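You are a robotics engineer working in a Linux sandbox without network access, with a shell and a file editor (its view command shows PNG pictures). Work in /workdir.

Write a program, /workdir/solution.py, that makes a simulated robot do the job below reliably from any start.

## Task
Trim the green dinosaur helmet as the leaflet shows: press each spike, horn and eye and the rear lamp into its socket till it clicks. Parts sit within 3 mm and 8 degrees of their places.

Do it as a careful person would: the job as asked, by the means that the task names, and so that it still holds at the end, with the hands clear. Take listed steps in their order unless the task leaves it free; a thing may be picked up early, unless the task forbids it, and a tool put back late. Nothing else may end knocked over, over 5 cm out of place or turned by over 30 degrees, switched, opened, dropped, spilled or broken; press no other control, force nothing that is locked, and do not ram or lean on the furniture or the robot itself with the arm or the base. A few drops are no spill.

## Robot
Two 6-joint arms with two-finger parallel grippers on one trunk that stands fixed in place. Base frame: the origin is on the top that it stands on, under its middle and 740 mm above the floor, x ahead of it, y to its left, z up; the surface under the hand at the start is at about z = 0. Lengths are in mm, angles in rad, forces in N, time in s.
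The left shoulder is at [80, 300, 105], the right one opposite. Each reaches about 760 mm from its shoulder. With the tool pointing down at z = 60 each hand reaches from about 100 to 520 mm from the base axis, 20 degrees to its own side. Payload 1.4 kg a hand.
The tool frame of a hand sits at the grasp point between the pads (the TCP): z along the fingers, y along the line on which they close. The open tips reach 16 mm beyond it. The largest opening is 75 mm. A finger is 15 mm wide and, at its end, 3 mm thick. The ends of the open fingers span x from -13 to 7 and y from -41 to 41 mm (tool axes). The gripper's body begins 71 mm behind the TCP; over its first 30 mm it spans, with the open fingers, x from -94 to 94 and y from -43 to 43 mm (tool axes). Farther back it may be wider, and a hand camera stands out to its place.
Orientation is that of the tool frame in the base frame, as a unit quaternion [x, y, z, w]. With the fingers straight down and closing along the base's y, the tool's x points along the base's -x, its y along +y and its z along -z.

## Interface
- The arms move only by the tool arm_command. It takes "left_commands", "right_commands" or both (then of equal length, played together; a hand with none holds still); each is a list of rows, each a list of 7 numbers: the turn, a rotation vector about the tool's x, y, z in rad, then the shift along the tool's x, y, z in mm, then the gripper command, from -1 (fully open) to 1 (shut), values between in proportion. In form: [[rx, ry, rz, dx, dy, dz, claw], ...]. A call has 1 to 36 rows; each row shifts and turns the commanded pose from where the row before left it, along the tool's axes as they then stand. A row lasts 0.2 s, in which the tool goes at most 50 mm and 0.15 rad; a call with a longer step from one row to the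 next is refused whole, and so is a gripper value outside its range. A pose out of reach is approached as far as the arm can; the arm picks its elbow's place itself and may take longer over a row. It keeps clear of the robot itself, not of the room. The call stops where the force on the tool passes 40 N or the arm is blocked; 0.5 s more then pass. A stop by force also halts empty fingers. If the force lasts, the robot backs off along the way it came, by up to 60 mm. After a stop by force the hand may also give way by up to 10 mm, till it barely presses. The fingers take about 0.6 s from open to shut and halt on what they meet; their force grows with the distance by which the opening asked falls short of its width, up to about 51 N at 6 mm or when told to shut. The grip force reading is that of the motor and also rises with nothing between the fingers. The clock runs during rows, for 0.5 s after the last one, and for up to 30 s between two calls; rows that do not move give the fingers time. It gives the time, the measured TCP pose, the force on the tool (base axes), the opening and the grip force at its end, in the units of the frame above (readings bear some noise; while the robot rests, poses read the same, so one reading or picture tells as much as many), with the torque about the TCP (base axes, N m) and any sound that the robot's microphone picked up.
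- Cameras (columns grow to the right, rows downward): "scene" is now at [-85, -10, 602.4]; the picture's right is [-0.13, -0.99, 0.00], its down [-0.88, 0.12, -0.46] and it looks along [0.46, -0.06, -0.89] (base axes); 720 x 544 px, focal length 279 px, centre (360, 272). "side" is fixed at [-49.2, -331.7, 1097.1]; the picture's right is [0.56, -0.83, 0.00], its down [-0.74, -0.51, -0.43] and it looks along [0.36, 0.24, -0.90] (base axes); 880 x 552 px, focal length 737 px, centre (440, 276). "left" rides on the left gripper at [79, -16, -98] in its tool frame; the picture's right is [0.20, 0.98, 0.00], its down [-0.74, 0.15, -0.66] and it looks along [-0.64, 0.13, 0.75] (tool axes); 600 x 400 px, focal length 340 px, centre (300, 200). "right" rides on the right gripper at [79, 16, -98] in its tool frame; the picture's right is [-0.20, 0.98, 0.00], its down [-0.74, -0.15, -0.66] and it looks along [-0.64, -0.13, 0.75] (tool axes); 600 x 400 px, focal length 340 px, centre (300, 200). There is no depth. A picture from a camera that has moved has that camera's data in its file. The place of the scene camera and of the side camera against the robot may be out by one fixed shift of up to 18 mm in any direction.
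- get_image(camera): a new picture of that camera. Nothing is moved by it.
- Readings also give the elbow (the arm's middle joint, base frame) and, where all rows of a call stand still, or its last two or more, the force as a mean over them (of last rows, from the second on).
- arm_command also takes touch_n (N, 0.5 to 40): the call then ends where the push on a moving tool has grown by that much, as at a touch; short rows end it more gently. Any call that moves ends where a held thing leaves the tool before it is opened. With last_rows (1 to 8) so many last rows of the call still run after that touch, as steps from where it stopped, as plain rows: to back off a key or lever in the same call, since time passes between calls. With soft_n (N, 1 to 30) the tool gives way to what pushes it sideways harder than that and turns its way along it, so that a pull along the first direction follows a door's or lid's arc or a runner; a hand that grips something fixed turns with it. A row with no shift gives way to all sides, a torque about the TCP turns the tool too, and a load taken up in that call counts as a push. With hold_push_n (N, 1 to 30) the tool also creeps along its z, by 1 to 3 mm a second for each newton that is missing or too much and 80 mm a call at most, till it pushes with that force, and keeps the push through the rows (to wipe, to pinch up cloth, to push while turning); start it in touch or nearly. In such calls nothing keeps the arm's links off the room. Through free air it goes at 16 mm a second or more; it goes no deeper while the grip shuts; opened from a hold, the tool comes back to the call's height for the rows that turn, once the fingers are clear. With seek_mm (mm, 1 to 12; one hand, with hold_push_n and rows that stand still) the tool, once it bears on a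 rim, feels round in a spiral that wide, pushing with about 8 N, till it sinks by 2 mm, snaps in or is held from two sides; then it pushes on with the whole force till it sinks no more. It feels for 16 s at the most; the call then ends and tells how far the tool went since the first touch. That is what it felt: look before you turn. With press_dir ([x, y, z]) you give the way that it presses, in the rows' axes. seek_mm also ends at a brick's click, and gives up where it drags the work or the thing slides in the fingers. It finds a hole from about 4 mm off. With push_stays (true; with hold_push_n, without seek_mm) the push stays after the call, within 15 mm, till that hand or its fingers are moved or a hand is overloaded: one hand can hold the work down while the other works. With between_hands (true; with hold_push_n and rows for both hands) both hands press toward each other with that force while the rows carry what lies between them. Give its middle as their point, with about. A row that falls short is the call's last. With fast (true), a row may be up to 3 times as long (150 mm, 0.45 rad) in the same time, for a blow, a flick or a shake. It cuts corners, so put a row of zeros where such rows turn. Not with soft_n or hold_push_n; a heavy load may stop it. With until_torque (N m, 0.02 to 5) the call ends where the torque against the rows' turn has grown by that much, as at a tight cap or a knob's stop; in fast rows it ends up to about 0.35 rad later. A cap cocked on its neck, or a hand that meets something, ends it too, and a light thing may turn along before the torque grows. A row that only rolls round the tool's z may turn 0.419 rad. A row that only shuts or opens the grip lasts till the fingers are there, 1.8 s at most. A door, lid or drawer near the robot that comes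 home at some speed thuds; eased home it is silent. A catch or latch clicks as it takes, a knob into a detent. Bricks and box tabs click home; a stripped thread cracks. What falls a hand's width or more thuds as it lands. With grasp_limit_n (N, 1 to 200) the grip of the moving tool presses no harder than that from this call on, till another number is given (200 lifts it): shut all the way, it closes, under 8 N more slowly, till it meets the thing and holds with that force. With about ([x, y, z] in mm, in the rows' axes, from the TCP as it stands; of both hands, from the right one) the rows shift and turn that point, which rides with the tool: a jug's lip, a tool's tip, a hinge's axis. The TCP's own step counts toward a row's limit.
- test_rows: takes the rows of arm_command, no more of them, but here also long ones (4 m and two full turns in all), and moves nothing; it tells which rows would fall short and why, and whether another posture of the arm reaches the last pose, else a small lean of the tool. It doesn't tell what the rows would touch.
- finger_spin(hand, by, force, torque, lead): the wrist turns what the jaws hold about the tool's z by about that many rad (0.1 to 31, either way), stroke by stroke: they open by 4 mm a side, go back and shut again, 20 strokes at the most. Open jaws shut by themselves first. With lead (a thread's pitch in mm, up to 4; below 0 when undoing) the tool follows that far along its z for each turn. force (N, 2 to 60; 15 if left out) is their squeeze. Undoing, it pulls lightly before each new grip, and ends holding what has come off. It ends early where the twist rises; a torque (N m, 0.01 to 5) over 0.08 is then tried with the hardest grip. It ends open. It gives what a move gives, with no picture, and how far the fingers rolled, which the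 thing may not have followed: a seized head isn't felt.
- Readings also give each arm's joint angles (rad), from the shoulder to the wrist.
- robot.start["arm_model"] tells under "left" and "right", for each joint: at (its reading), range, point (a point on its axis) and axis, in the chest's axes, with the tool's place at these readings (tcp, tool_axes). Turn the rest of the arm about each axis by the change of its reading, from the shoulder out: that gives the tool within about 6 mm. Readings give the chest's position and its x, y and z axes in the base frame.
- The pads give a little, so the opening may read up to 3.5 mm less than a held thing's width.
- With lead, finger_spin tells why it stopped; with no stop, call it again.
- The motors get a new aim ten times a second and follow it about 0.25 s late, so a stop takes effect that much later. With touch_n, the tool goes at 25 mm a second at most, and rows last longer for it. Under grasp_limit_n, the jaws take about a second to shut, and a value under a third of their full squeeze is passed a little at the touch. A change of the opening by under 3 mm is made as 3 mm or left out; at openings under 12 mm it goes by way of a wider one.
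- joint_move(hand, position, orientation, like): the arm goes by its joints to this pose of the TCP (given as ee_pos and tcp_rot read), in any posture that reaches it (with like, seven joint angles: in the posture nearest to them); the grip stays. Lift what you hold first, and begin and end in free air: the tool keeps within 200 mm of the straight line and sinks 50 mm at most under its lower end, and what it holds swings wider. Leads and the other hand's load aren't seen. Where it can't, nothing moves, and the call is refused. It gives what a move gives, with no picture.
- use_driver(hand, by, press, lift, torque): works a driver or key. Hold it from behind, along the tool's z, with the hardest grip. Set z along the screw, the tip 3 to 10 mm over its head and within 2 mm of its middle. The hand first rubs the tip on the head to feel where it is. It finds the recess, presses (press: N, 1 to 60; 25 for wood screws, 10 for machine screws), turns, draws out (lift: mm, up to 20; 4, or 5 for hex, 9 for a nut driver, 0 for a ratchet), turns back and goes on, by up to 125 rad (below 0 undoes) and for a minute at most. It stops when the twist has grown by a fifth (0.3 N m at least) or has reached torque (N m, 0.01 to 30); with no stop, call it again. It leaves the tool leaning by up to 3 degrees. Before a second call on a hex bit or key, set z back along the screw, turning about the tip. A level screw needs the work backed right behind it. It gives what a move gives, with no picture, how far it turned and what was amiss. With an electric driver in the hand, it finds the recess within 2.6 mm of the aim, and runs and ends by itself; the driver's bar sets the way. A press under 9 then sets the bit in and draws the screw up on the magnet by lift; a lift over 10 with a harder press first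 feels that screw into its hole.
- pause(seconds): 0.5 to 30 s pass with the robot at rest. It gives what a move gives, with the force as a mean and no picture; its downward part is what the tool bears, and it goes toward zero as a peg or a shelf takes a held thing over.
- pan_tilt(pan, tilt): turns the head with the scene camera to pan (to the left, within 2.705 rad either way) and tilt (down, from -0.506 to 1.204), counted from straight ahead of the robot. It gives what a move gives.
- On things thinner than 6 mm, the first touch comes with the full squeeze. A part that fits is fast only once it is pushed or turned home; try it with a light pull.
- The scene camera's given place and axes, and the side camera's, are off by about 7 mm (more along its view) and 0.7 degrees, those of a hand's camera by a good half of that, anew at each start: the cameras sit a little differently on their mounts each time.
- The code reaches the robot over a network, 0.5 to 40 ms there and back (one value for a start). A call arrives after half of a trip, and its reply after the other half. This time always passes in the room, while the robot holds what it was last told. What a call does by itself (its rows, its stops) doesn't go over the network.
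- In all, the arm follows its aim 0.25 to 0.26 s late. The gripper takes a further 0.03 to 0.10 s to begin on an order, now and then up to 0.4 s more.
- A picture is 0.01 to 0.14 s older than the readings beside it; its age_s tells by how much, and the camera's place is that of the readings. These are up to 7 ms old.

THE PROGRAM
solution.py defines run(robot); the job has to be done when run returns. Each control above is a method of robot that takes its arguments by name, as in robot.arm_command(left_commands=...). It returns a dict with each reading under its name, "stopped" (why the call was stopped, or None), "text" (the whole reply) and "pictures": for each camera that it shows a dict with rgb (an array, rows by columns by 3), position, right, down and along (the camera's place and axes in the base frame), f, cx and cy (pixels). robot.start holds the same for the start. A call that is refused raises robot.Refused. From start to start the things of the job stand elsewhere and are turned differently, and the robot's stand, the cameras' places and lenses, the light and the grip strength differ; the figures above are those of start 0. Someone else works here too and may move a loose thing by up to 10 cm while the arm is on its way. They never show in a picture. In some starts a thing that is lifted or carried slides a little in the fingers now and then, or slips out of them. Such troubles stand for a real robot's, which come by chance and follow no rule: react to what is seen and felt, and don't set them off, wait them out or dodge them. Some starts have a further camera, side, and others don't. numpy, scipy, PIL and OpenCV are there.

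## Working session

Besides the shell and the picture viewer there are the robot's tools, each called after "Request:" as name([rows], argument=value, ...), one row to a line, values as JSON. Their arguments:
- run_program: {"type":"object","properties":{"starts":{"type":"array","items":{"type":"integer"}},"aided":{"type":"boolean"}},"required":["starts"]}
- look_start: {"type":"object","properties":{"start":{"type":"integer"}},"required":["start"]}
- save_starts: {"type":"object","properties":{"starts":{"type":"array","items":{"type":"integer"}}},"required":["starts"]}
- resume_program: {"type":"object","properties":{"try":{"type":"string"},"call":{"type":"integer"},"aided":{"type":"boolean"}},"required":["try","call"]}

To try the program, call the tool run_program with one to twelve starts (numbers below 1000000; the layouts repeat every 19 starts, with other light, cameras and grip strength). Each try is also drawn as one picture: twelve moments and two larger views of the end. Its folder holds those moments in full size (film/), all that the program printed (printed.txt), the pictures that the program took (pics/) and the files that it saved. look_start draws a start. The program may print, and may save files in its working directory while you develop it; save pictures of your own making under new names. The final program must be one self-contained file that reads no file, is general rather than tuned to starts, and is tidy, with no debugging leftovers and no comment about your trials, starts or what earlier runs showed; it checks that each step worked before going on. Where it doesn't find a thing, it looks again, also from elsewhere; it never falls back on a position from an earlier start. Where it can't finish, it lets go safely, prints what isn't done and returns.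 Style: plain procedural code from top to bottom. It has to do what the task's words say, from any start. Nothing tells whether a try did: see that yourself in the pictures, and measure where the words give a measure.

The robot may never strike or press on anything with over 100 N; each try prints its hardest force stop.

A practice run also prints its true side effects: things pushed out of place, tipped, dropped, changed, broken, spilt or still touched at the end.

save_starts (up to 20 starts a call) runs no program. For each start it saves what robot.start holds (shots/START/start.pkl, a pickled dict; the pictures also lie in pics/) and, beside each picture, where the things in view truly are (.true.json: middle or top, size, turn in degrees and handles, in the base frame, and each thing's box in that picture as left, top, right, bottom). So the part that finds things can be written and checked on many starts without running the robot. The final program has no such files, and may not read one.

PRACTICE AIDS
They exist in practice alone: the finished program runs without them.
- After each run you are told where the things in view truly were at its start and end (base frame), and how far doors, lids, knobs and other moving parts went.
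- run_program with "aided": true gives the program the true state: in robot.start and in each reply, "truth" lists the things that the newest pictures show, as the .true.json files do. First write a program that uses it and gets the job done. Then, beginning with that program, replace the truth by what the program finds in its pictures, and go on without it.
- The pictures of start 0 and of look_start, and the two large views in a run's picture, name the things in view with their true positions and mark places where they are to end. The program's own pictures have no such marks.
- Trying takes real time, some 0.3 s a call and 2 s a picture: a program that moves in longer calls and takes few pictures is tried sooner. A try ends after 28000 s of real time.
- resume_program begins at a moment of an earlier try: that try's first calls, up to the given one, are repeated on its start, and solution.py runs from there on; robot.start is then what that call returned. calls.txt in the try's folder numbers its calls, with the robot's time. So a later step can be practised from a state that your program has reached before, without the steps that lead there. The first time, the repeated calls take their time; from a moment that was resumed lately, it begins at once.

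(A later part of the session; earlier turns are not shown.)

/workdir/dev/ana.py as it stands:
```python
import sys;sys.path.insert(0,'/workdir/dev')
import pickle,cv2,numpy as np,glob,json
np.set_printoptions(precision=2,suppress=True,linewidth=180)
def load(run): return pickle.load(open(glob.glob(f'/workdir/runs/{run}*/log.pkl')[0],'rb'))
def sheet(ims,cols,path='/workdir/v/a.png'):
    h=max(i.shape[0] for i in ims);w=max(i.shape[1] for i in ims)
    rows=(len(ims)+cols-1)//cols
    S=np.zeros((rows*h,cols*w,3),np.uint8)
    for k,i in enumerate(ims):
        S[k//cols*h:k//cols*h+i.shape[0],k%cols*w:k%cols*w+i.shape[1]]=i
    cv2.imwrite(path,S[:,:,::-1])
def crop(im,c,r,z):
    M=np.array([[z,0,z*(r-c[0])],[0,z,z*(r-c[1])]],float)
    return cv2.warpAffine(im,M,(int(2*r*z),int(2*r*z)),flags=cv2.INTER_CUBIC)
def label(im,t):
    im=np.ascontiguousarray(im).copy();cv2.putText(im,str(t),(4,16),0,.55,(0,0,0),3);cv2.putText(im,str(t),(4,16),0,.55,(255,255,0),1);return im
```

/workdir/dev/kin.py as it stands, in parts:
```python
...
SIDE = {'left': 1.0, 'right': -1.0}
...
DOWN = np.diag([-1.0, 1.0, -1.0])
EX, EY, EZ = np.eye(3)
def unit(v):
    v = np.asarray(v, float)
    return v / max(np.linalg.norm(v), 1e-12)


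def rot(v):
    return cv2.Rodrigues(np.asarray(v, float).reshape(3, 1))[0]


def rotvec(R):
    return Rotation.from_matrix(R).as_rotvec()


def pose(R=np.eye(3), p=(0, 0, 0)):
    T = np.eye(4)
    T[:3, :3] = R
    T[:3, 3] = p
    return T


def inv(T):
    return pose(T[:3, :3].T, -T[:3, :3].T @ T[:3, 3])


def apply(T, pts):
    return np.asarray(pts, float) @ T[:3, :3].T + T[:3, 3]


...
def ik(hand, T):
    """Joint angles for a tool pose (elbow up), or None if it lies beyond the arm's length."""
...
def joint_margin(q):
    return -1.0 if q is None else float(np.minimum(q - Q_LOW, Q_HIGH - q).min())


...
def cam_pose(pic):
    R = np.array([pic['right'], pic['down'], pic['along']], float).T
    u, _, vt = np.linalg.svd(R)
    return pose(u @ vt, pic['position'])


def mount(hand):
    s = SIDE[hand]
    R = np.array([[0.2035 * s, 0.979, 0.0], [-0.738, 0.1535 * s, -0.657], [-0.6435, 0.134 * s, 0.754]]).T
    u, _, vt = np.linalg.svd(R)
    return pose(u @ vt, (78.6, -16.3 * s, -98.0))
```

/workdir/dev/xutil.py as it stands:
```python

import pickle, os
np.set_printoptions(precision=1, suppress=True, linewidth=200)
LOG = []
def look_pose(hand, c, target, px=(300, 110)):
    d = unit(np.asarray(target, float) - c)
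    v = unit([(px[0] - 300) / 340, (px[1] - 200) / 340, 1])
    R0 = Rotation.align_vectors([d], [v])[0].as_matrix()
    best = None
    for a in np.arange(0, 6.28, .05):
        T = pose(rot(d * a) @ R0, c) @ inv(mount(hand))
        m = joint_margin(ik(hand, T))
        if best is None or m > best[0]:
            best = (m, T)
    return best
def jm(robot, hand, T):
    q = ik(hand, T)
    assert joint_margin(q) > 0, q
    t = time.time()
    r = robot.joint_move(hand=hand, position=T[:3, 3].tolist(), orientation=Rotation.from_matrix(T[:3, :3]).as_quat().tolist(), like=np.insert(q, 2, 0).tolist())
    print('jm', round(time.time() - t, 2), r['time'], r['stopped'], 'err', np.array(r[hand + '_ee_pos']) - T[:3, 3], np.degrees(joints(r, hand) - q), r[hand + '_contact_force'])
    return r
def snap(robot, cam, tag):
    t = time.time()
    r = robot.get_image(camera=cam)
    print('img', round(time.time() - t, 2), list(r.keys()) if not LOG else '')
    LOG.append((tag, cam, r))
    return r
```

View /workdir/v/a.png

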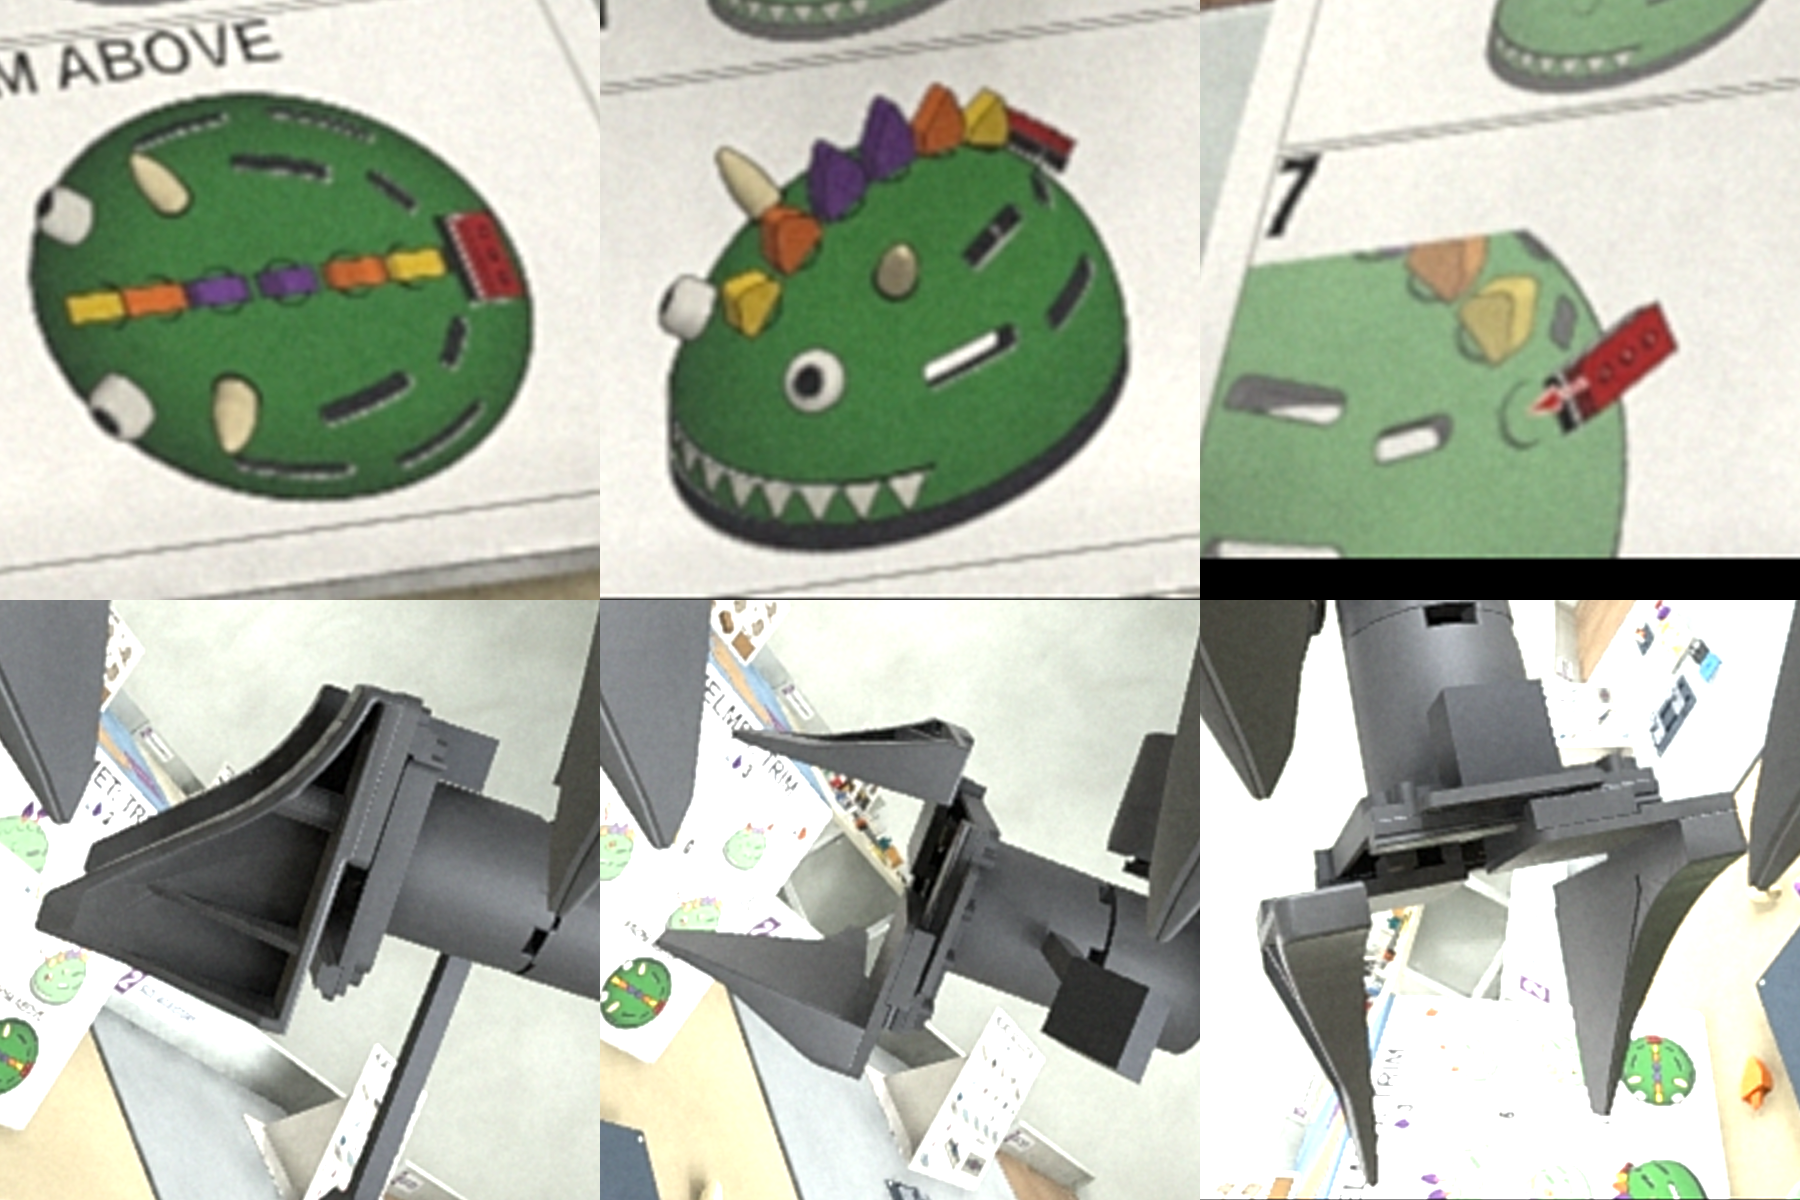

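```bash
cd /workdir/dev && cat > exp3.py <<'E'
HC = np.array([370., -120, 15])
def plan():
    P = []
    for hand in ('right', 'left'):
        for el, azs in ((88, [0]), (68, range(0, 360, 45)), (48, range(0, 360, 30)), (28, range(0, 360, 30))):
            for az in azs:
                d0 = np.array([np.cos(np.radians(el)) * np.cos(np.radians(az)), np.cos(np.radians(el)) * np.sin(np.radians(az)), np.sin(np.radians(el))])
                t = HC + (0, 0, 40) + d0 * 70
                c = t + d0 * 190
                best = None
                v = unit([0, -85 / 340, 1])
                R0 = Rotation.align_vectors([-d0], [v])[0].as_matrix()
                for a in np.arange(0, 6.28, .05):
                    T = pose(rot(d0 * a) @ R0, c) @ inv(mount(hand))
                    m = joint_margin(ik(hand, T))
                    pts = apply(T, [(0, 41, 16), (0, -41, 16), (-94, 65, -71), (-94, -65, -71), (0, 65, -71), (0, -65, -71), (100, 0, -100), (-80, 0, -240)])
                    hl = (((pts - HC) / (145, 125, 155)) ** 2).sum(1).min()
                    if pts[:, 2].min() < 85 or hl < 1 or (pts[:, 0] > np.where(pts[:, 1] < -110, 540, 640)).any(): continue
                    if m > .05 and (best is None or m > best[0]):
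                        best = (m, T)
                if best and (el > 50 or np.sin(np.radians(az)) * SIDE[hand] > -.1): P.append((f'{el}/{az}', hand, best[1]))
    return P
def run(robot):
    home = {h: pose(rot(EY * -.7) @ DOWN, (330, 330 * SIDE[h], 300)) for h in SIDE}
    for h in SIDE: jm(robot, h, home[h])
    for h in SIDE:
        jm(robot, h, pose(rot(EY * -.1) @ DOWN, (250, (330 if h == 'left' else -400), 120)) @ pose(rot(EZ * (-1.2 if h == 'right' else -1))))
        for g in (-1, -.5, 0, .25, .5, .68, 1, -1):
            r = robot.arm_command(**{h + '_commands': [[0, 0, 0, 0, 0, 0, g]] * 2})
            print(g, r[h + '_grip_width'], r[h + '_gripper_force'])
            LOG.append(('gpose', None, r)); snap(robot, h, 'finger')
        jm(robot, h, home[h])
    for tag, h, T in plan():
        U = T.copy(); U[:3, 3] += unit(T[:3, 3] - HC) * 40 + (0, 0, 20)
        ok = joint_margin(ik(h, U)) > 0
        if ok: jm(robot, h, U)
        r = jm(robot, h, T); LOG.append(('pose', None, r)); snap(robot, h, tag)
        if ok: jm(robot, h, U)
        jm(robot, h, home[h])
    pickle.dump(LOG, open('log.pkl', 'wb'))
E
sed -i "s/    print('img'.*//; s/    print('jm'.*/    if r['stopped']: print('STOP', r['stopped'])/" xutil.py
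cat kin.py xutil.py exp3.py > ../solution.py; cd ..; python3 -c "
from solution import *
print([(tag,h) for tag,h,T in plan()])
"
```

```text
[('88/0', 'right'), ('68/90', 'right'), ('68/135', 'right'), ('68/180', 'right'), ('68/225', 'right'), ('68/270', 'right'), ('68/315', 'right'), ('48/180', 'right'), ('48/210', 'right'), ('48/240', 'right'), ('48/270', 'right'), ('48/300', 'right'), ('28/180', 'right'), ('28/210', 'right'), ('28/240', 'right'), ('28/270', 'right'), ('88/0', 'left'), ('68/45', 'left'), ('68/90', 'left'), ('68/135', 'left'), ('68/180', 'left'), ('48/60', 'left'), ('48/90', 'left'), ('48/120', 'left'), ('48/150', 'left'), ('48/180', 'left'), ('28/60', 'left'), ('28/90', 'left'), ('28/120', 'left'), ('28/150', 'left'), ('28/180', 'left')]
```

Request:
run_program(starts=[0])

```text
start 0: the program ran to its end; ended at 146 s after 175 calls; force stops 0; side effects: none; picture: runs/005_start0/film.png
truly, at the start (base frame, mm): small spike middle [209.0, 52.0, 6.0], turned -146.0 degrees; medium spike middle [483.0, -426.0, 6.0], turned -139.0 degrees; tall spike middle [408.0, 80.0, 33.0], turned -90.0 degrees; tall spike middle [333.0, -460.0, 33.0], turned -90.0 degrees; medium spike middle [229.0, 168.0, 6.0], turned -156.0 degrees; small spike middle [349.0, -539.0, 6.0], turned -91.0 degrees; dinosaur horn middle [351.0, 320.0, 25.0], turned -135.0 degrees; dinosaur horn middle [396.0, -596.0, 9.0], turned 42.0 degrees; dinosaur eye middle [460.0, 160.0, 16.0], turned -68.0 degrees; dinosaur eye middle [198.0, -202.0, 16.0], turned 125.0 degrees; rear lamp middle [585.0, 2.0, 15.0], turned -62.0 degrees; dinosaur helmet middle [370.0, -120.0, 78.0], turned -90.0 degrees; leaflet middle [643.0, -367.0, 133.0], turned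 -96.0 degrees
truly, at the end (base frame, mm): small spike middle [209.0, 52.0, 6.0], turned -146.0 degrees; medium spike middle [483.0, -426.0, 6.0], turned -139.0 degrees; tall spike middle [408.0, 80.0, 33.0], turned -90.0 degrees; tall spike middle [333.0, -460.0, 33.0], turned -90.0 degrees; medium spike middle [229.0, 168.0, 6.0], turned -156.0 degrees; small spike middle [349.0, -539.0, 6.0], turned -91.0 degrees; dinosaur horn middle [351.0, 320.0, 25.0], turned -135.0 degrees; dinosaur horn middle [396.0, -596.0, 9.0], turned 42.0 degrees; dinosaur eye middle [460.0, 160.0, 16.0], turned -68.0 degrees; dinosaur eye middle [198.0, -202.0, 16.0], turned 125.0 degrees; rear lamp middle [585.0, 2.0, 15.0], turned -62.0 degrees; dinosaur helmet middle [370.0, -120.0, 78.0], turned -90.0 degrees; leaflet middle [643.0, -367.0, 133.0], turned -96.0 degrees
-1 75.1 0.0
-0.5 56.1 0.0
0 38.1 0.0
0.25 27.9 0.1
0.5 19.0 0.2
0.68 11.9 0.1
1 0.0 39.0
-1 74.5 0.1
-1 75.1 0.1
-0.5 56.1 0.0
0 38.1 0.0
0.25 27.9 0.2
0.5 19.0 0.0
0.68 11.9 0.0
1 0.0 38.9
-1 74.5 0.1
```

```bash
cd /workdir; python3 -c "
from dev.ana import *
L=load('005')
ims=[label(cv2.resize(r['pictures'][c]['rgb'][:280,80:520],None,fx=.72,fy=.72,interpolation=cv2.INTER_AREA),f'{i} {t}') for i,(t,c,r) in enumerate(L) if '/' in t]
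sheet(ims,6)
ims=[label(r['pictures'][c]['rgb'],f'{i} {t}') for i,(t,c,r) in enumerate(L) if t=='finger' and i in (1,5,9,11,13,17)]
sheet(ims,3,'v/b.png')
"
```

```text
(no output)
```

View /workdir/v/a.png

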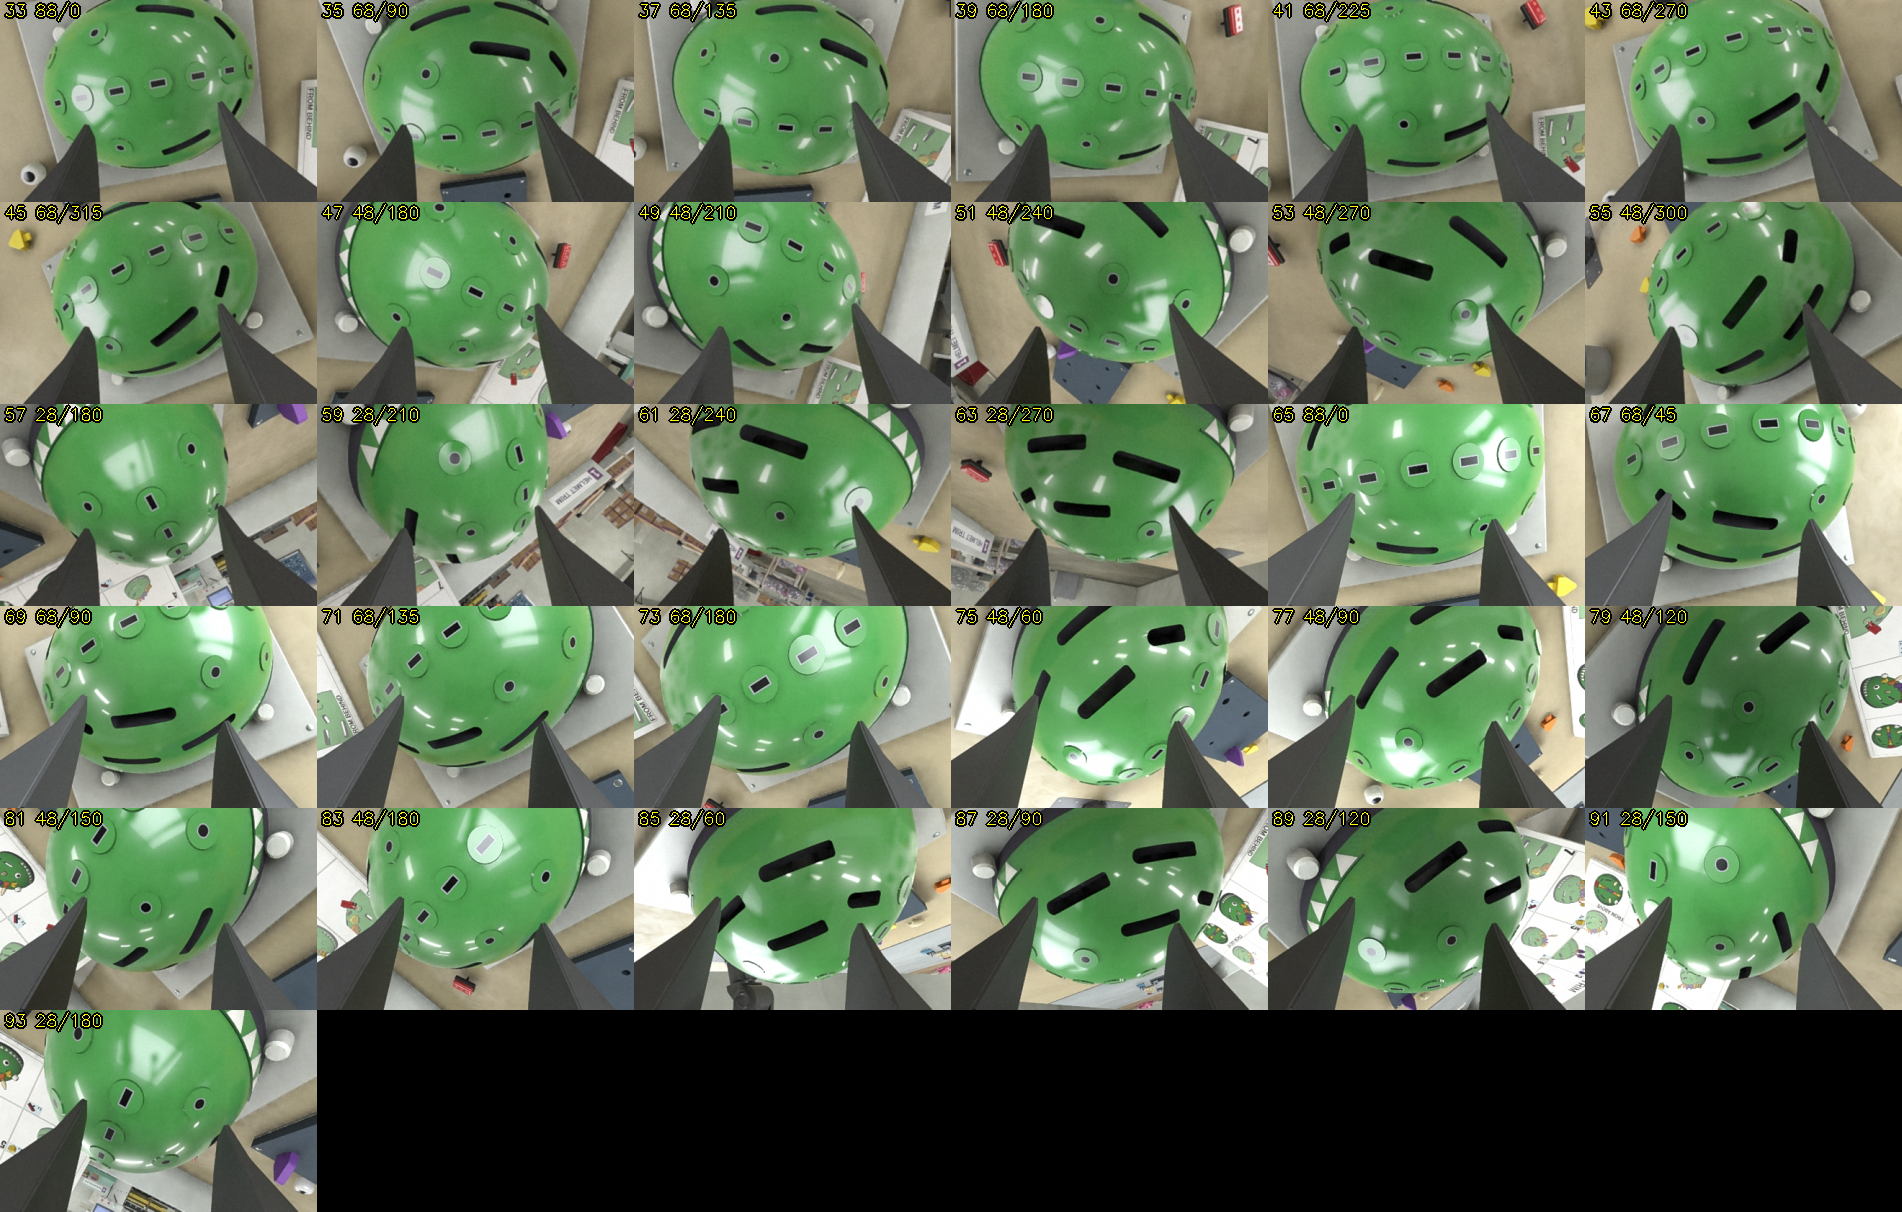

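View /workdir/v/b.png

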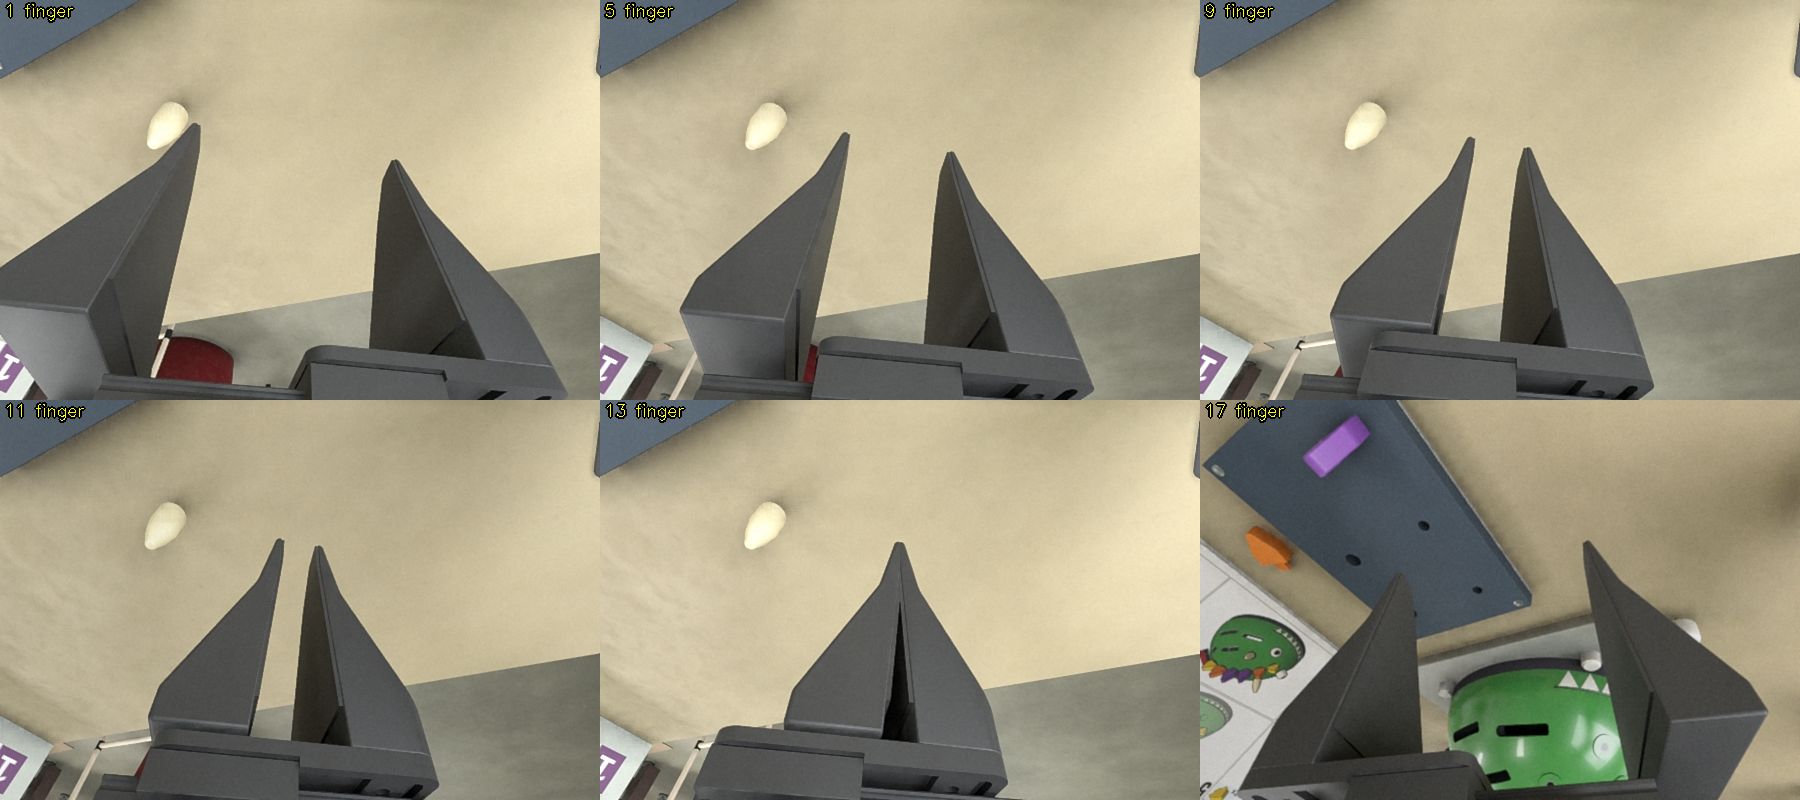

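```bash
cd /workdir; cat > dev/ba1.py <<'E'
from ana import *
from kin import *
from scipy.optimize import least_squares
from scipy import ndimage as ndi
V=[]
for run in ('003','005'):
    for i,(t,c,r) in enumerate(load(run)):
        if (t=='h' or '/' in t) and not (run=='003' and i==9): V.append((c,r['pictures'][c]))
def green(im):
    f=im.astype(np.float32)
    return (f[...,1]-np.maximum(f[...,0],f[...,2]))/(f[...,1]+10)
def blobs(im):
    g=cv2.GaussianBlur(green(im),(0,0),.8)
    m=(g>0.07).astype(np.uint8)
    n,lab,st,ce=cv2.connectedComponentsWithStats(1-m,connectivity=4)
    out=[]
    for k in range(1,n):
        if 8<st[k,4]<3000:
            ys,xs=np.nonzero(lab==k)
            if im[ys,xs].mean()<190 and xs.min()>0 and ys.min()>0: out.append((*ce[k],st[k,4]))
    return np.array(out).reshape(-1,3)
B=[blobs(p['rgb']) for c,p in V]
C0=[inv(pose(p=(370,-120,0)))@cam_pose(p) for c,p in V]
def proj(C,P):
    q=apply(inv(C),P);return q[...,:2]/q[...,2:]*339.8+(299.5,199.5)
AX=np.array([117,95,120.]);EC=np.array([0,0,20.])
def hit(C,uv):
    d=C[:3,:3]@np.array([(uv[0]-299.5)/339.8,(uv[1]-199.5)/339.8,1]);o=(C[:3,3]-EC)/AX;e=d/AX
    a,b,c=e@e,2*o@e,o@o-1;D=b*b-4*a*c
    return None if D<0 else C[:3,3]+d*(-b-D**.5)/2/a
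if __name__=='__main__':
    for k in (0,1,2,3,8,9,10,11,12,13,14,20,21,23):
        print(k,V[k][0],[(np.round(h).astype(int).tolist(),int(b[2])) for b in B[k] if (h:=hit(C0[k],b)) is not None])
E
python3 dev/ba1.py
```

```text
0 right [([20, 46, 123], 434), ([61, 26, 117], 59), ([-36, 44, 120], 56), ([80, -8, 107], 20), ([58, -6, 124], 64), ([33, -5, 135], 126), ([3, -3, 140], 160), ([-28, -2, 137], 157), ([-88, 0, 99], 41), ([16, -58, 113], 237), ([-42, -50, 113], 21)]
1 right [([5, 44, 126], 179), ([-38, 41, 121], 79), ([-84, 39, 87], 51), ([-82, -2, 105], 204), ([-57, -3, 125], 211), ([-29, -4, 136], 170), ([-1, -5, 140], 108), ([26, -7, 137], 37), ([-87, -45, 76], 25), ([-39, -50, 114], 41), ([5, -62, 111], 36)]
2 right [([33, -9, 135], 75), ([5, -6, 140], 110), ([56, -12, 124], 24), ([-24, -3, 137], 130), ([-54, 0, 127], 104), ([60, -46, 106], 57), ([-82, 5, 106], 48), ([17, -58, 113], 643), ([-36, -46, 118], 111), ([30, -81, 75], 64), ([-26, -79, 81], 432)]
3 right [([31, 46, 120], 198), ([70, 27, 110], 95), ([87, -5, 100], 57), ([-40, 54, 110], 9), ([64, -3, 121], 149), ([37, -1, 134], 179), ([7, 0, 140], 179), ([67, -38, 106], 256), ([-60, 5, 123], 58), ([21, -54, 116], 667), ([59, -68, 78], 18), ([43, -75, 78], 84)]
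8 right [([21, 46, 123], 515), ([62, 26, 116], 63), ([-35, 44, 120], 58), ([80, -7, 107], 30), ([59, -6, 124], 80), ([33, -4, 135], 157), ([4, -3, 140], 195), ([-27, -1, 137], 185), ([-88, 1, 99], 40), ([17, -57, 114], 294), ([-41, -48, 114], 30)]
9 right [([43, 66, 94], 236), ([-16, 73, 95], 539), ([22, 48, 121], 1023), ([66, 28, 112], 176), ([-34, 42, 122], 123), ([-84, 37, 90], 17), ([35, -9, 134], 87), ([-56, -3, 125], 250), ([-87, -10, 99], 16), ([4, -7, 140], 129), ([-27, -7, 136], 109)]
10 right [([-22, 71, 97], 450), ([18, 47, 123], 661), ([-82, 37, 92], 62), ([-34, 41, 123], 143), ([-81, -6, 106], 108), ([-55, -6, 125], 177), ([64, -12, 119], 22), ([-26, -7, 137], 157), ([5, -8, 139], 121)]
11 right [([9, 44, 126], 218), ([-83, 39, 88], 55), ([-36, 41, 122], 91), ([-81, -1, 106], 202), ([-56, -3, 125], 247), ([-27, -4, 137], 202), ([2, -5, 140], 132), ([29, -7, 136], 46), ([-87, -45, 77], 26), ([-37, -50, 114], 51), ([10, -62, 110], 70)]
12 right [([-35, 40, 123], 20), ([3, -5, 140], 142), ([-26, -3, 137], 182), ([30, -8, 136], 78), ([-55, -1, 126], 208), ([52, -10, 127], 17), ([-81, 1, 107], 127), ([14, -58, 114], 411), ([-37, -47, 117], 107), ([-87, -39, 83], 44), ([-29, -79, 79], 209)]
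13 right [([35, -6, 134], 138), ([59, -8, 123], 66), ([6, -3, 140], 176), ([-24, -1, 137], 167), ([-55, 1, 126], 119), ([63, -42, 106], 142), ([-85, 6, 102], 33), ([18, -57, 115], 767), ([-37, -45, 119], 106), ([-94, -35, 77], 10), ([-24, -79, 82], 307)]
14 right [([84, -8, 103], 66), ([61, -5, 122], 163), ([35, -3, 134], 181), ([5, -1, 140], 174), ([64, -40, 107], 280), ([-28, 1, 137], 174), ([-62, 5, 121], 52), ([19, -55, 116], 723), ([34, -79, 78], 54), ([-42, -44, 117], 48), ([-20, -81, 79], 54)]
20 right [([-84, 32, 93], 117), ([-78, -7, 109], 209), ([-77, -50, 86], 98), ([-54, -9, 126], 103), ([-27, -10, 136], 27)]
21 right [([-66, -78, 32], 366), ([-80, -5, 107], 159), ([-82, -43, 86], 231), ([-58, -9, 124], 70), ([-35, -52, 114], 58)]
23 right [([-74, -72, 38], 279), ([42, -79, 70], 1202), ([-29, -79, 80], 554), ([67, -47, 99], 161), ([20, -60, 111], 795), ([-34, -47, 118], 66)]
```

```bash
cd /workdir; cat > dev/ba2.py <<'E'
from ba1 import *
P=np.array([[-85,0,102],[-58,0,124],[-28,0,137],[4,0,140],[33,0,135],[60,0,123],[83,0,104],[-37,46,118],[-37,-46,118],[-85,40,86],[-85,-40,86],
 [19,53,118],[19,-53,118],[65,34,110],[65,-34,110],[-22,76,88],[-22,-76,88],[42,73,80],[42,-73,80]],float)
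def vis(C,P):
    n=(P-EC)/AX**2;n/=np.linalg.norm(n,axis=1)[:,None];d=C[:3,3]-P;d/=np.linalg.norm(d,axis=1)[:,None];return (n*d).sum(1)
def upd(C,x): return C@pose(rot(x[:3]),x[3:6])
Cs=[]
for k,(C,b) in enumerate(zip(C0,B)):
    best=(-1,C);v=vis(C,P)>.3
    for rz in np.arange(-.09,.091,.03):
      for rx in np.arange(-.15,.151,.01):
        for ry in np.arange(-.15,.151,.01):
            Ck=upd(C,np.array([rx,ry,rz,0,0,0]));u=proj(Ck,P[v])
            s=np.exp(-((u[:,None]-b[None,:,:2])**2).sum(2).min(1)/2/7**2).sum()-2*(rx*rx+ry*ry+rz*rz)**.5
            if s>best[0]: best=(s,Ck)
    Cs.append(best[1])
for it,th in enumerate((14,10,6,4,3)):
    obs=[]
    for k,(C,b) in enumerate(zip(Cs,B)):
        for j in np.nonzero(vis(C,P)>.35)[0]:
            d=np.linalg.norm(b[:,:2]-proj(C,P[j]),axis=1)
            if d.min()<th*(1 if j<11 else 1.5): obs.append((k,j,*b[d.argmin(),:2]))
    obs=np.array(obs);K=obs[:,0].astype(int);J=obs[:,1].astype(int)
    def res(x):
        Q=x[:57].reshape(-1,3);X=x[57:].reshape(-1,6);r=[]
        for k in range(len(Cs)):
            C=upd(Cs[k],X[k]);m=K==k
            r.append(((proj(C,Q[J[m]])-obs[m,2:])/np.where(J[m]<11,.5,2)[:,None]).ravel())
            r.append((C[:3,3]-C0[k][:3,3])/10);r.append(cv2.Rodrigues(C[:3,:3].T@C0[k][:3,:3])[0].ravel()/.06)
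        r.append(Q[:7,1]/.05);r.append(((Q[7::2]-Q[8::2]*(1,-1,1))/.05).ravel())
        return np.concatenate(r)
    s=least_squares(res,np.r_[P.ravel(),np.zeros(6*len(Cs))],loss='soft_l1',max_nfev=12,x_scale='jac')
    P=s.x[:57].reshape(-1,3);Cs=[upd(C,x) for C,x in zip(Cs,s.x[57:].reshape(-1,6))]
    print(len(obs),s.cost,np.bincount(J))
print(P)
for k,C in enumerate(Cs):
    print(k,V[k][0],(K==k).sum(),C[:3,3]-C0[k][:3,3],np.degrees(rotvec(C[:3,:3]@C0[k][:3,:3].T)))
pickle.dump((P,Cs),open('/workdir/dev/ba2.pkl','wb'))
E
cd dev; time python3 ba2.py
```

```text
259 1236.712014433958 [13 21 25 22 17 14  8 20 18 11  7 21 15 10  7  8  9  7  6]
253 771.8058826050362 [17 21 25 22 16 12  8 21 18 10  7 17 13 10  7  8  9  7  5]
232 438.4217549435752 [16 21 24 21 16 12  8 17 18 12  8 15 11  9  6  4  4  6  4]
213 226.63570825595 [16 20 23 21 16 11  8 17 18 11  7 13  8  8  4  3  2  3  4]
201 95.38581356096103 [16 20 23 21 16 11  8 17 18 12  7 10  5  7  3  2  0  3  2]
[[-82.24   0.   110.44]
 [-56.69  -0.   127.27]
 [-27.09  -0.   137.04]
 [  3.91  -0.   138.7 ]
 [ 34.07   0.   132.62]
 [ 61.1    0.   119.33]
 [ 85.84  -0.    96.38]
 [-36.72  45.91 120.06]
 [-36.72 -45.91 120.06]
 [-85.72  40.9   91.38]
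 [-85.72 -40.9   91.38]
 [ 19.57  53.76 115.93]
 [ 19.56 -53.76 115.93]
 [ 65.34  35.08 107.19]
 [ 65.34 -35.08 107.19]
 [-22.09  76.7   87.36]
 [-22.09 -76.7   87.36]
 [ 41.95  74.16  79.33]
 [ 41.96 -74.16  79.33]]
0 right 11 [-2.63 -2.19  0.11] [ 1.52 -0.99  2.72]
1 right 9 [-3.65 -1.8   3.77] [ 0.67 -1.14  2.72]
2 right 8 [-5.96 -0.98  1.54] [ 0.32 -2.8   2.18]
3 right 6 [-7.02 -0.65 -0.06] [ 1.17 -2.17  2.32]
4 left 6 [  8.66  -2.02 -19.74] [ 1.03  2.6  -1.95]
5 left 4 [ -3.31  -6.75 -24.06] [1.51 1.7  0.25]
6 left 2 [ 0.52  3.98 -0.54] [ 5.82 -1.74 -3.84]
7 left 6 [ 21.25 -10.79  11.61] [ 2.79  0.51 -0.99]
8 right 11 [-4.1  -1.69  1.58] [ 1.47 -1.29  2.7 ]
9 right 6 [-1.49  0.75  0.64] [1.81 1.17 2.62]
10 right 7 [-2.82  0.53  0.82] [1.13 0.76 3.01]
11 right 9 [-4.19 -2.    2.58] [ 0.82 -1.01  2.82]
12 right 9 [-6.14 -2.4   2.17] [ 0.65 -2.21  2.25]
13 right 7 [-4.55 -1.97  2.26] [ 0.83 -2.12  2.14]
14 right 8 [-3.04 -0.34  0.3 ] [ 1.32 -1.93  2.52]
15 right 8 [-4.97 -2.26  3.32] [ 0.12 -0.75  3.14]
16 right 6 [-6.51 -2.45  1.58] [-0.   -2.58  2.1 ]
17 right 5 [-0.26  3.86 -1.23] [0.16 0.45 2.74]
18 right 2 [-0.74  4.77 -4.6 ] [ 0.86 -0.86  2.5 ]
19 right 2 [-1.15  2.18 -2.95] [ 2.05 -2.37  3.12]
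20 right 5 [-6.03 -1.62  3.15] [-0.11  0.27  3.45]
21 right 4 [-1.59 -4.11 -3.13] [ 1.12 -2.81  2.94]
22 right 2 [ 0.69  2.82 -2.05] [-0.5  -4.03  3.85]
23 right 4 [-0.45  4.73 -3.15] [ 1.91 -4.6   2.39]
24 left 3 [-7.95  3.56 -1.61] [ 2.57 -2.57 -1.62]
25 left 3 [ -3.38  -0.38 -11.01] [4.14 0.4  0.34]
26 left 5 [ 11.45  -6.26 -15.7 ] [ 4.26  3.38 -1.93]
27 left 5 [ 12.35   1.29 -16.04] [ 3.27  2.92 -1.11]
28 left 4 [  1.92   6.   -21.46] [ 3.61  0.39 -2.16]
29 left 2 [-1.45  4.95  4.35] [ 3.31  5.28 -0.22]
30 left 5 [  9.95 -10.11 -15.86] [ 2.61  2.59 -3.7 ]
31 left 5 [ 11.04 -10.83  -7.82] [ 5.11  2.31 -1.99]
32 left 4 [  8.4    0.15 -14.29] [4.85 1.05 0.29]
33 left 4 [ 11.25  11.14 -17.28] [ 3.72  1.82 -2.09]
34 left 2 [-6.98 -2.87 -3.9 ] [2.14 3.59 0.27]
35 left 3 [ 0.81 -6.95 -6.24] [ 2.5  -0.23 -1.03]
36 left 3 [ 11.44 -14.06  -9.03] [3.26 0.21 0.27]
37 left 2 [ 9.76 -3.2  -4.15] [5.9  2.91 1.37]
38 left 4 [11.98  8.68 -7.57] [ 5.72  3.08 -0.17]
real	0m32.857s
user	0m36.677s
sys	0m0.160s
```

```bash
cd /workdir/dev; python3 -c "
from ba1 import *
P,Cs=pickle.load(open('ba2.pkl','rb'))
ims=[]
for k,j in ((24,3),(25,4),(28,1),(27,7),(33,9),(6,5),(6,6),(38,0),(25,6),(34,5)):
    ims.append(label(crop(V[k][1]['rgb'],proj(Cs[k],P[j]),38,5),(k,j)))
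sheet(ims,5)
"
```

```text
(no output)
```

View /workdir/v/a.png

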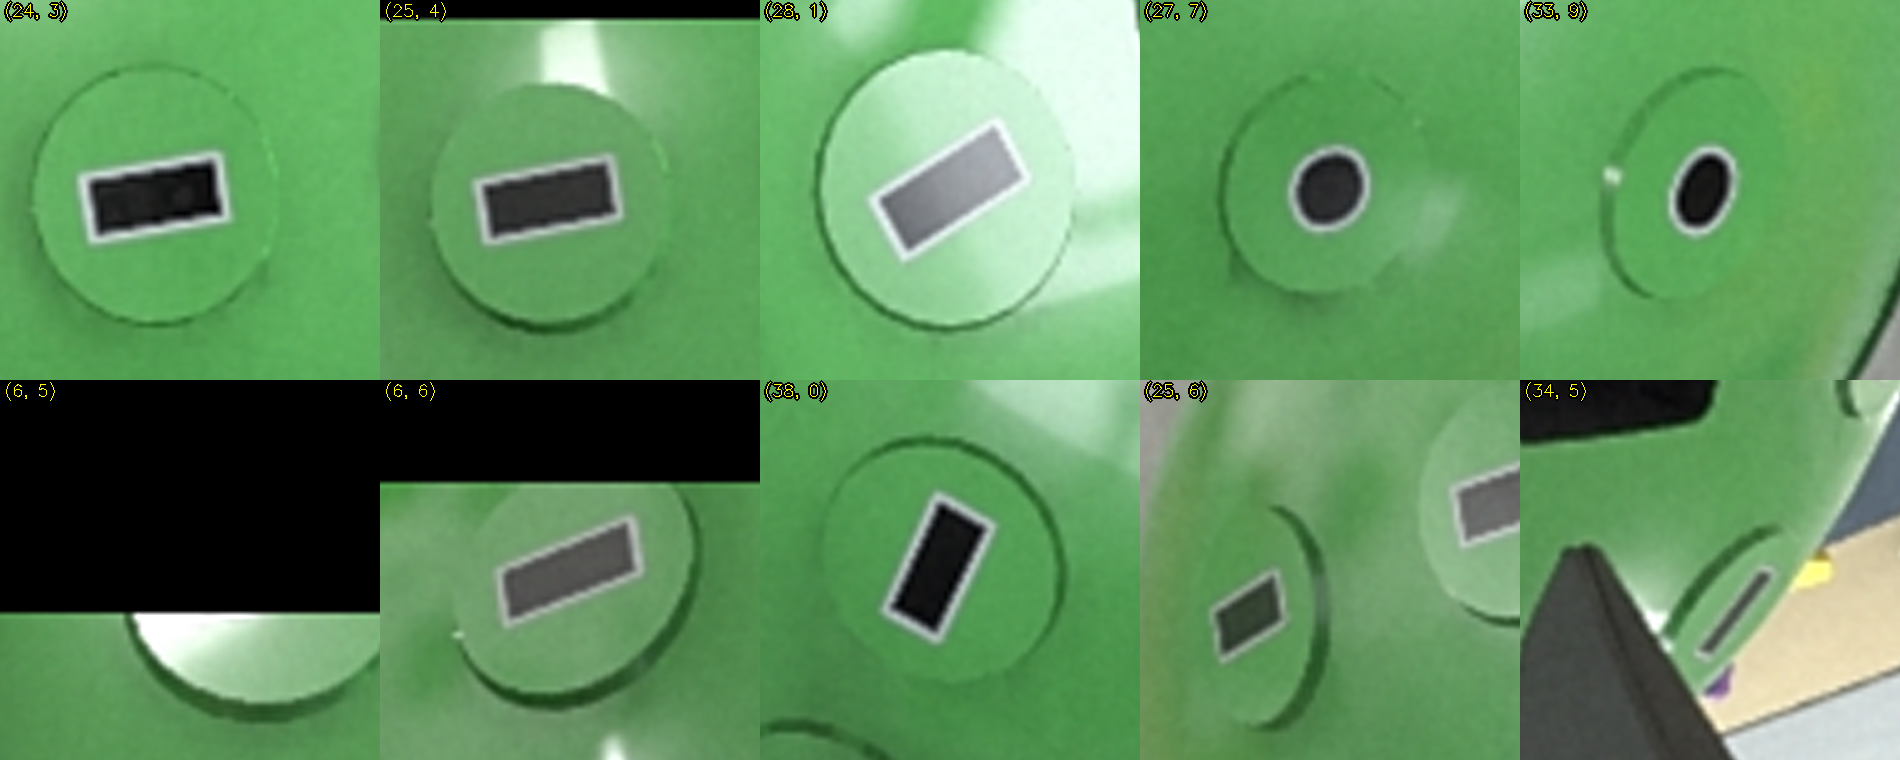

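```bash
cd /workdir/dev; cat > fing.py <<'E'
from ana import *
from kin import *
from scipy import ndimage as ndi
L=load('005')
h='left';M=mount(h)
F=[(L[i-1][2][h+'_grip_width'],L[i][2]['pictures'][h]['rgb']) for i in range(1,13,2)]
ys=np.arange(-1.2,1.2,.002)
for th in np.radians(np.arange(29,64,1.5)):
    d=np.stack([-np.sin(th)+0*ys,ys,np.cos(th)+0*ys],1)@M[:3,:3]
    u=d[:,:2]/d[:,2:]*339.8+(299.5,199.5)
    E=[]
    for w,im in F:
        r=ndi.map_coordinates(im[...,0].astype(float)-.55*im[...,2],[u[:,1],u[:,0]],order=1,cval=100)
        m=ndi.binary_opening(r<(66 if th<.85 else 55),np.ones(3));k=np.nonzero(np.diff(m.astype(int)))[0]
        k=k[(u[k,0]>3)&(u[k,0]<597)]
        if len(k)==4: E.append((w,*(ys[k]+.001)))
    if len(E)<3: continue
    E=np.array(E);o=[]
    for j,s in ((1,-1),(2,-1),(3,1),(4,1)):
        e=E if j!=2 else E[E[:,0]<30]
        if len(e)<2: o.append('-');continue
        a,b=np.polyfit(s*e[:,0]/2,e[:,j],1);rho=1/a
        o.append(np.array([M[0,3]-rho*np.sin(th),b*rho+M[1,3],M[2,3]+rho*np.cos(th)]).round(1).tolist())
    print(round(np.degrees(th),1),len(E),*o)
import glob
for h in SIDE:
  o=[]
  for s in range(19):
    im=cv2.imread(f'../shots/{s}/pics/000_{h}.png')[:,:,::-1]
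    o.append(im.astype(float))
  o=np.array(o)
  cv2.imwrite(f'../v/{h}.png',np.hstack([o.mean(0),o[:,:,:,0].max(0)[...,None].repeat(3,2)])[:,:,::-1])
cv2.imwrite('../v/a.png',np.vstack([cv2.imread('../v/left.png'),cv2.imread('../v/right.png')]))
E
python3 fing.py
```

```text
32.0 6 [10.7, -5.8, 10.6] [12.4, -2.5, 8.0] [7.7, -1.9, 15.5] [10.7, 1.3, 10.6]
33.5 6 [10.5, -6.9, 4.9] [11.8, -2.4, 2.9] [3.6, -2.0, 15.4] [10.5, 2.5, 4.9]
35.0 6 [10.8, -7.8, -1.2] [11.1, -2.5, -1.6] [-0.3, -2.0, 14.7] [10.4, 3.6, -0.6]
36.5 6 [10.9, -8.8, -6.5] [6.4, -2.5, -0.5] [-2.5, -2.2, 11.7] [10.5, 4.4, -6.0]
38.0 6 [10.6, -9.8, -11.0] [3.9, -2.5, -2.4] [-6.1, -1.7, 10.4] [10.2, 5.5, -10.5]
39.5 6 [11.2, -11.2, -16.3] [1.3, -2.6, -4.2] [-8.0, -2.0, 7.1] [10.7, 6.9, -15.6]
41.0 6 [10.9, -13.1, -20.1] [-3.6, -2.5, -3.5] [-10.0, -2.1, 3.9] [10.5, 8.7, -19.7]
50.0 6 [10.9, -21.9, -41.2] [-12.1, -3.6, -21.9] [-24.8, -1.0, -11.2] [11.5, 16.8, -41.7]
51.5 5 [10.7, -23.2, -44.0] [1.4, -4.5, -36.6] [-27.3, -0.8, -13.8] [11.5, 18.1, -44.7]
53.0 5 [10.7, -24.4, -46.9] [-4.8, -4.4, -35.2] [-29.1, -0.9, -16.8] [10.9, 19.8, -47.0]
54.5 4 [11.0, -25.4, -49.8] - [-32.0, -0.7, -19.1] [10.8, 20.7, -49.6]
56.0 4 [10.6, -26.7, -52.1] - [-35.3, -0.2, -21.2] [9.8, 21.9, -51.6]
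57.5 5 [10.5, -27.6, -54.6] [-18.3, -4.2, -36.3] [-37.4, -0.3, -24.1] [9.1, 22.5, -53.7]
59.0 5 [10.4, -27.6, -57.0] [-22.9, -4.3, -37.0] [-38.3, -0.6, -27.8] [9.1, 22.5, -56.2]
60.5 5 [10.5, -27.6, -59.4] [-30.7, -4.1, -36.2] [-41.5, -0.3, -30.1] [9.0, 22.5, -58.6]
62.0 5 [10.5, -27.5, -61.8] [-29.0, -4.3, -40.8] [-43.6, -0.2, -33.0] [9.1, 22.5, -61.0][ WARN:0@0.764] global loadsave.cpp:1063 imwrite_ Unsupported depth image for selected encoder is fallbacked to CV_8U.
```

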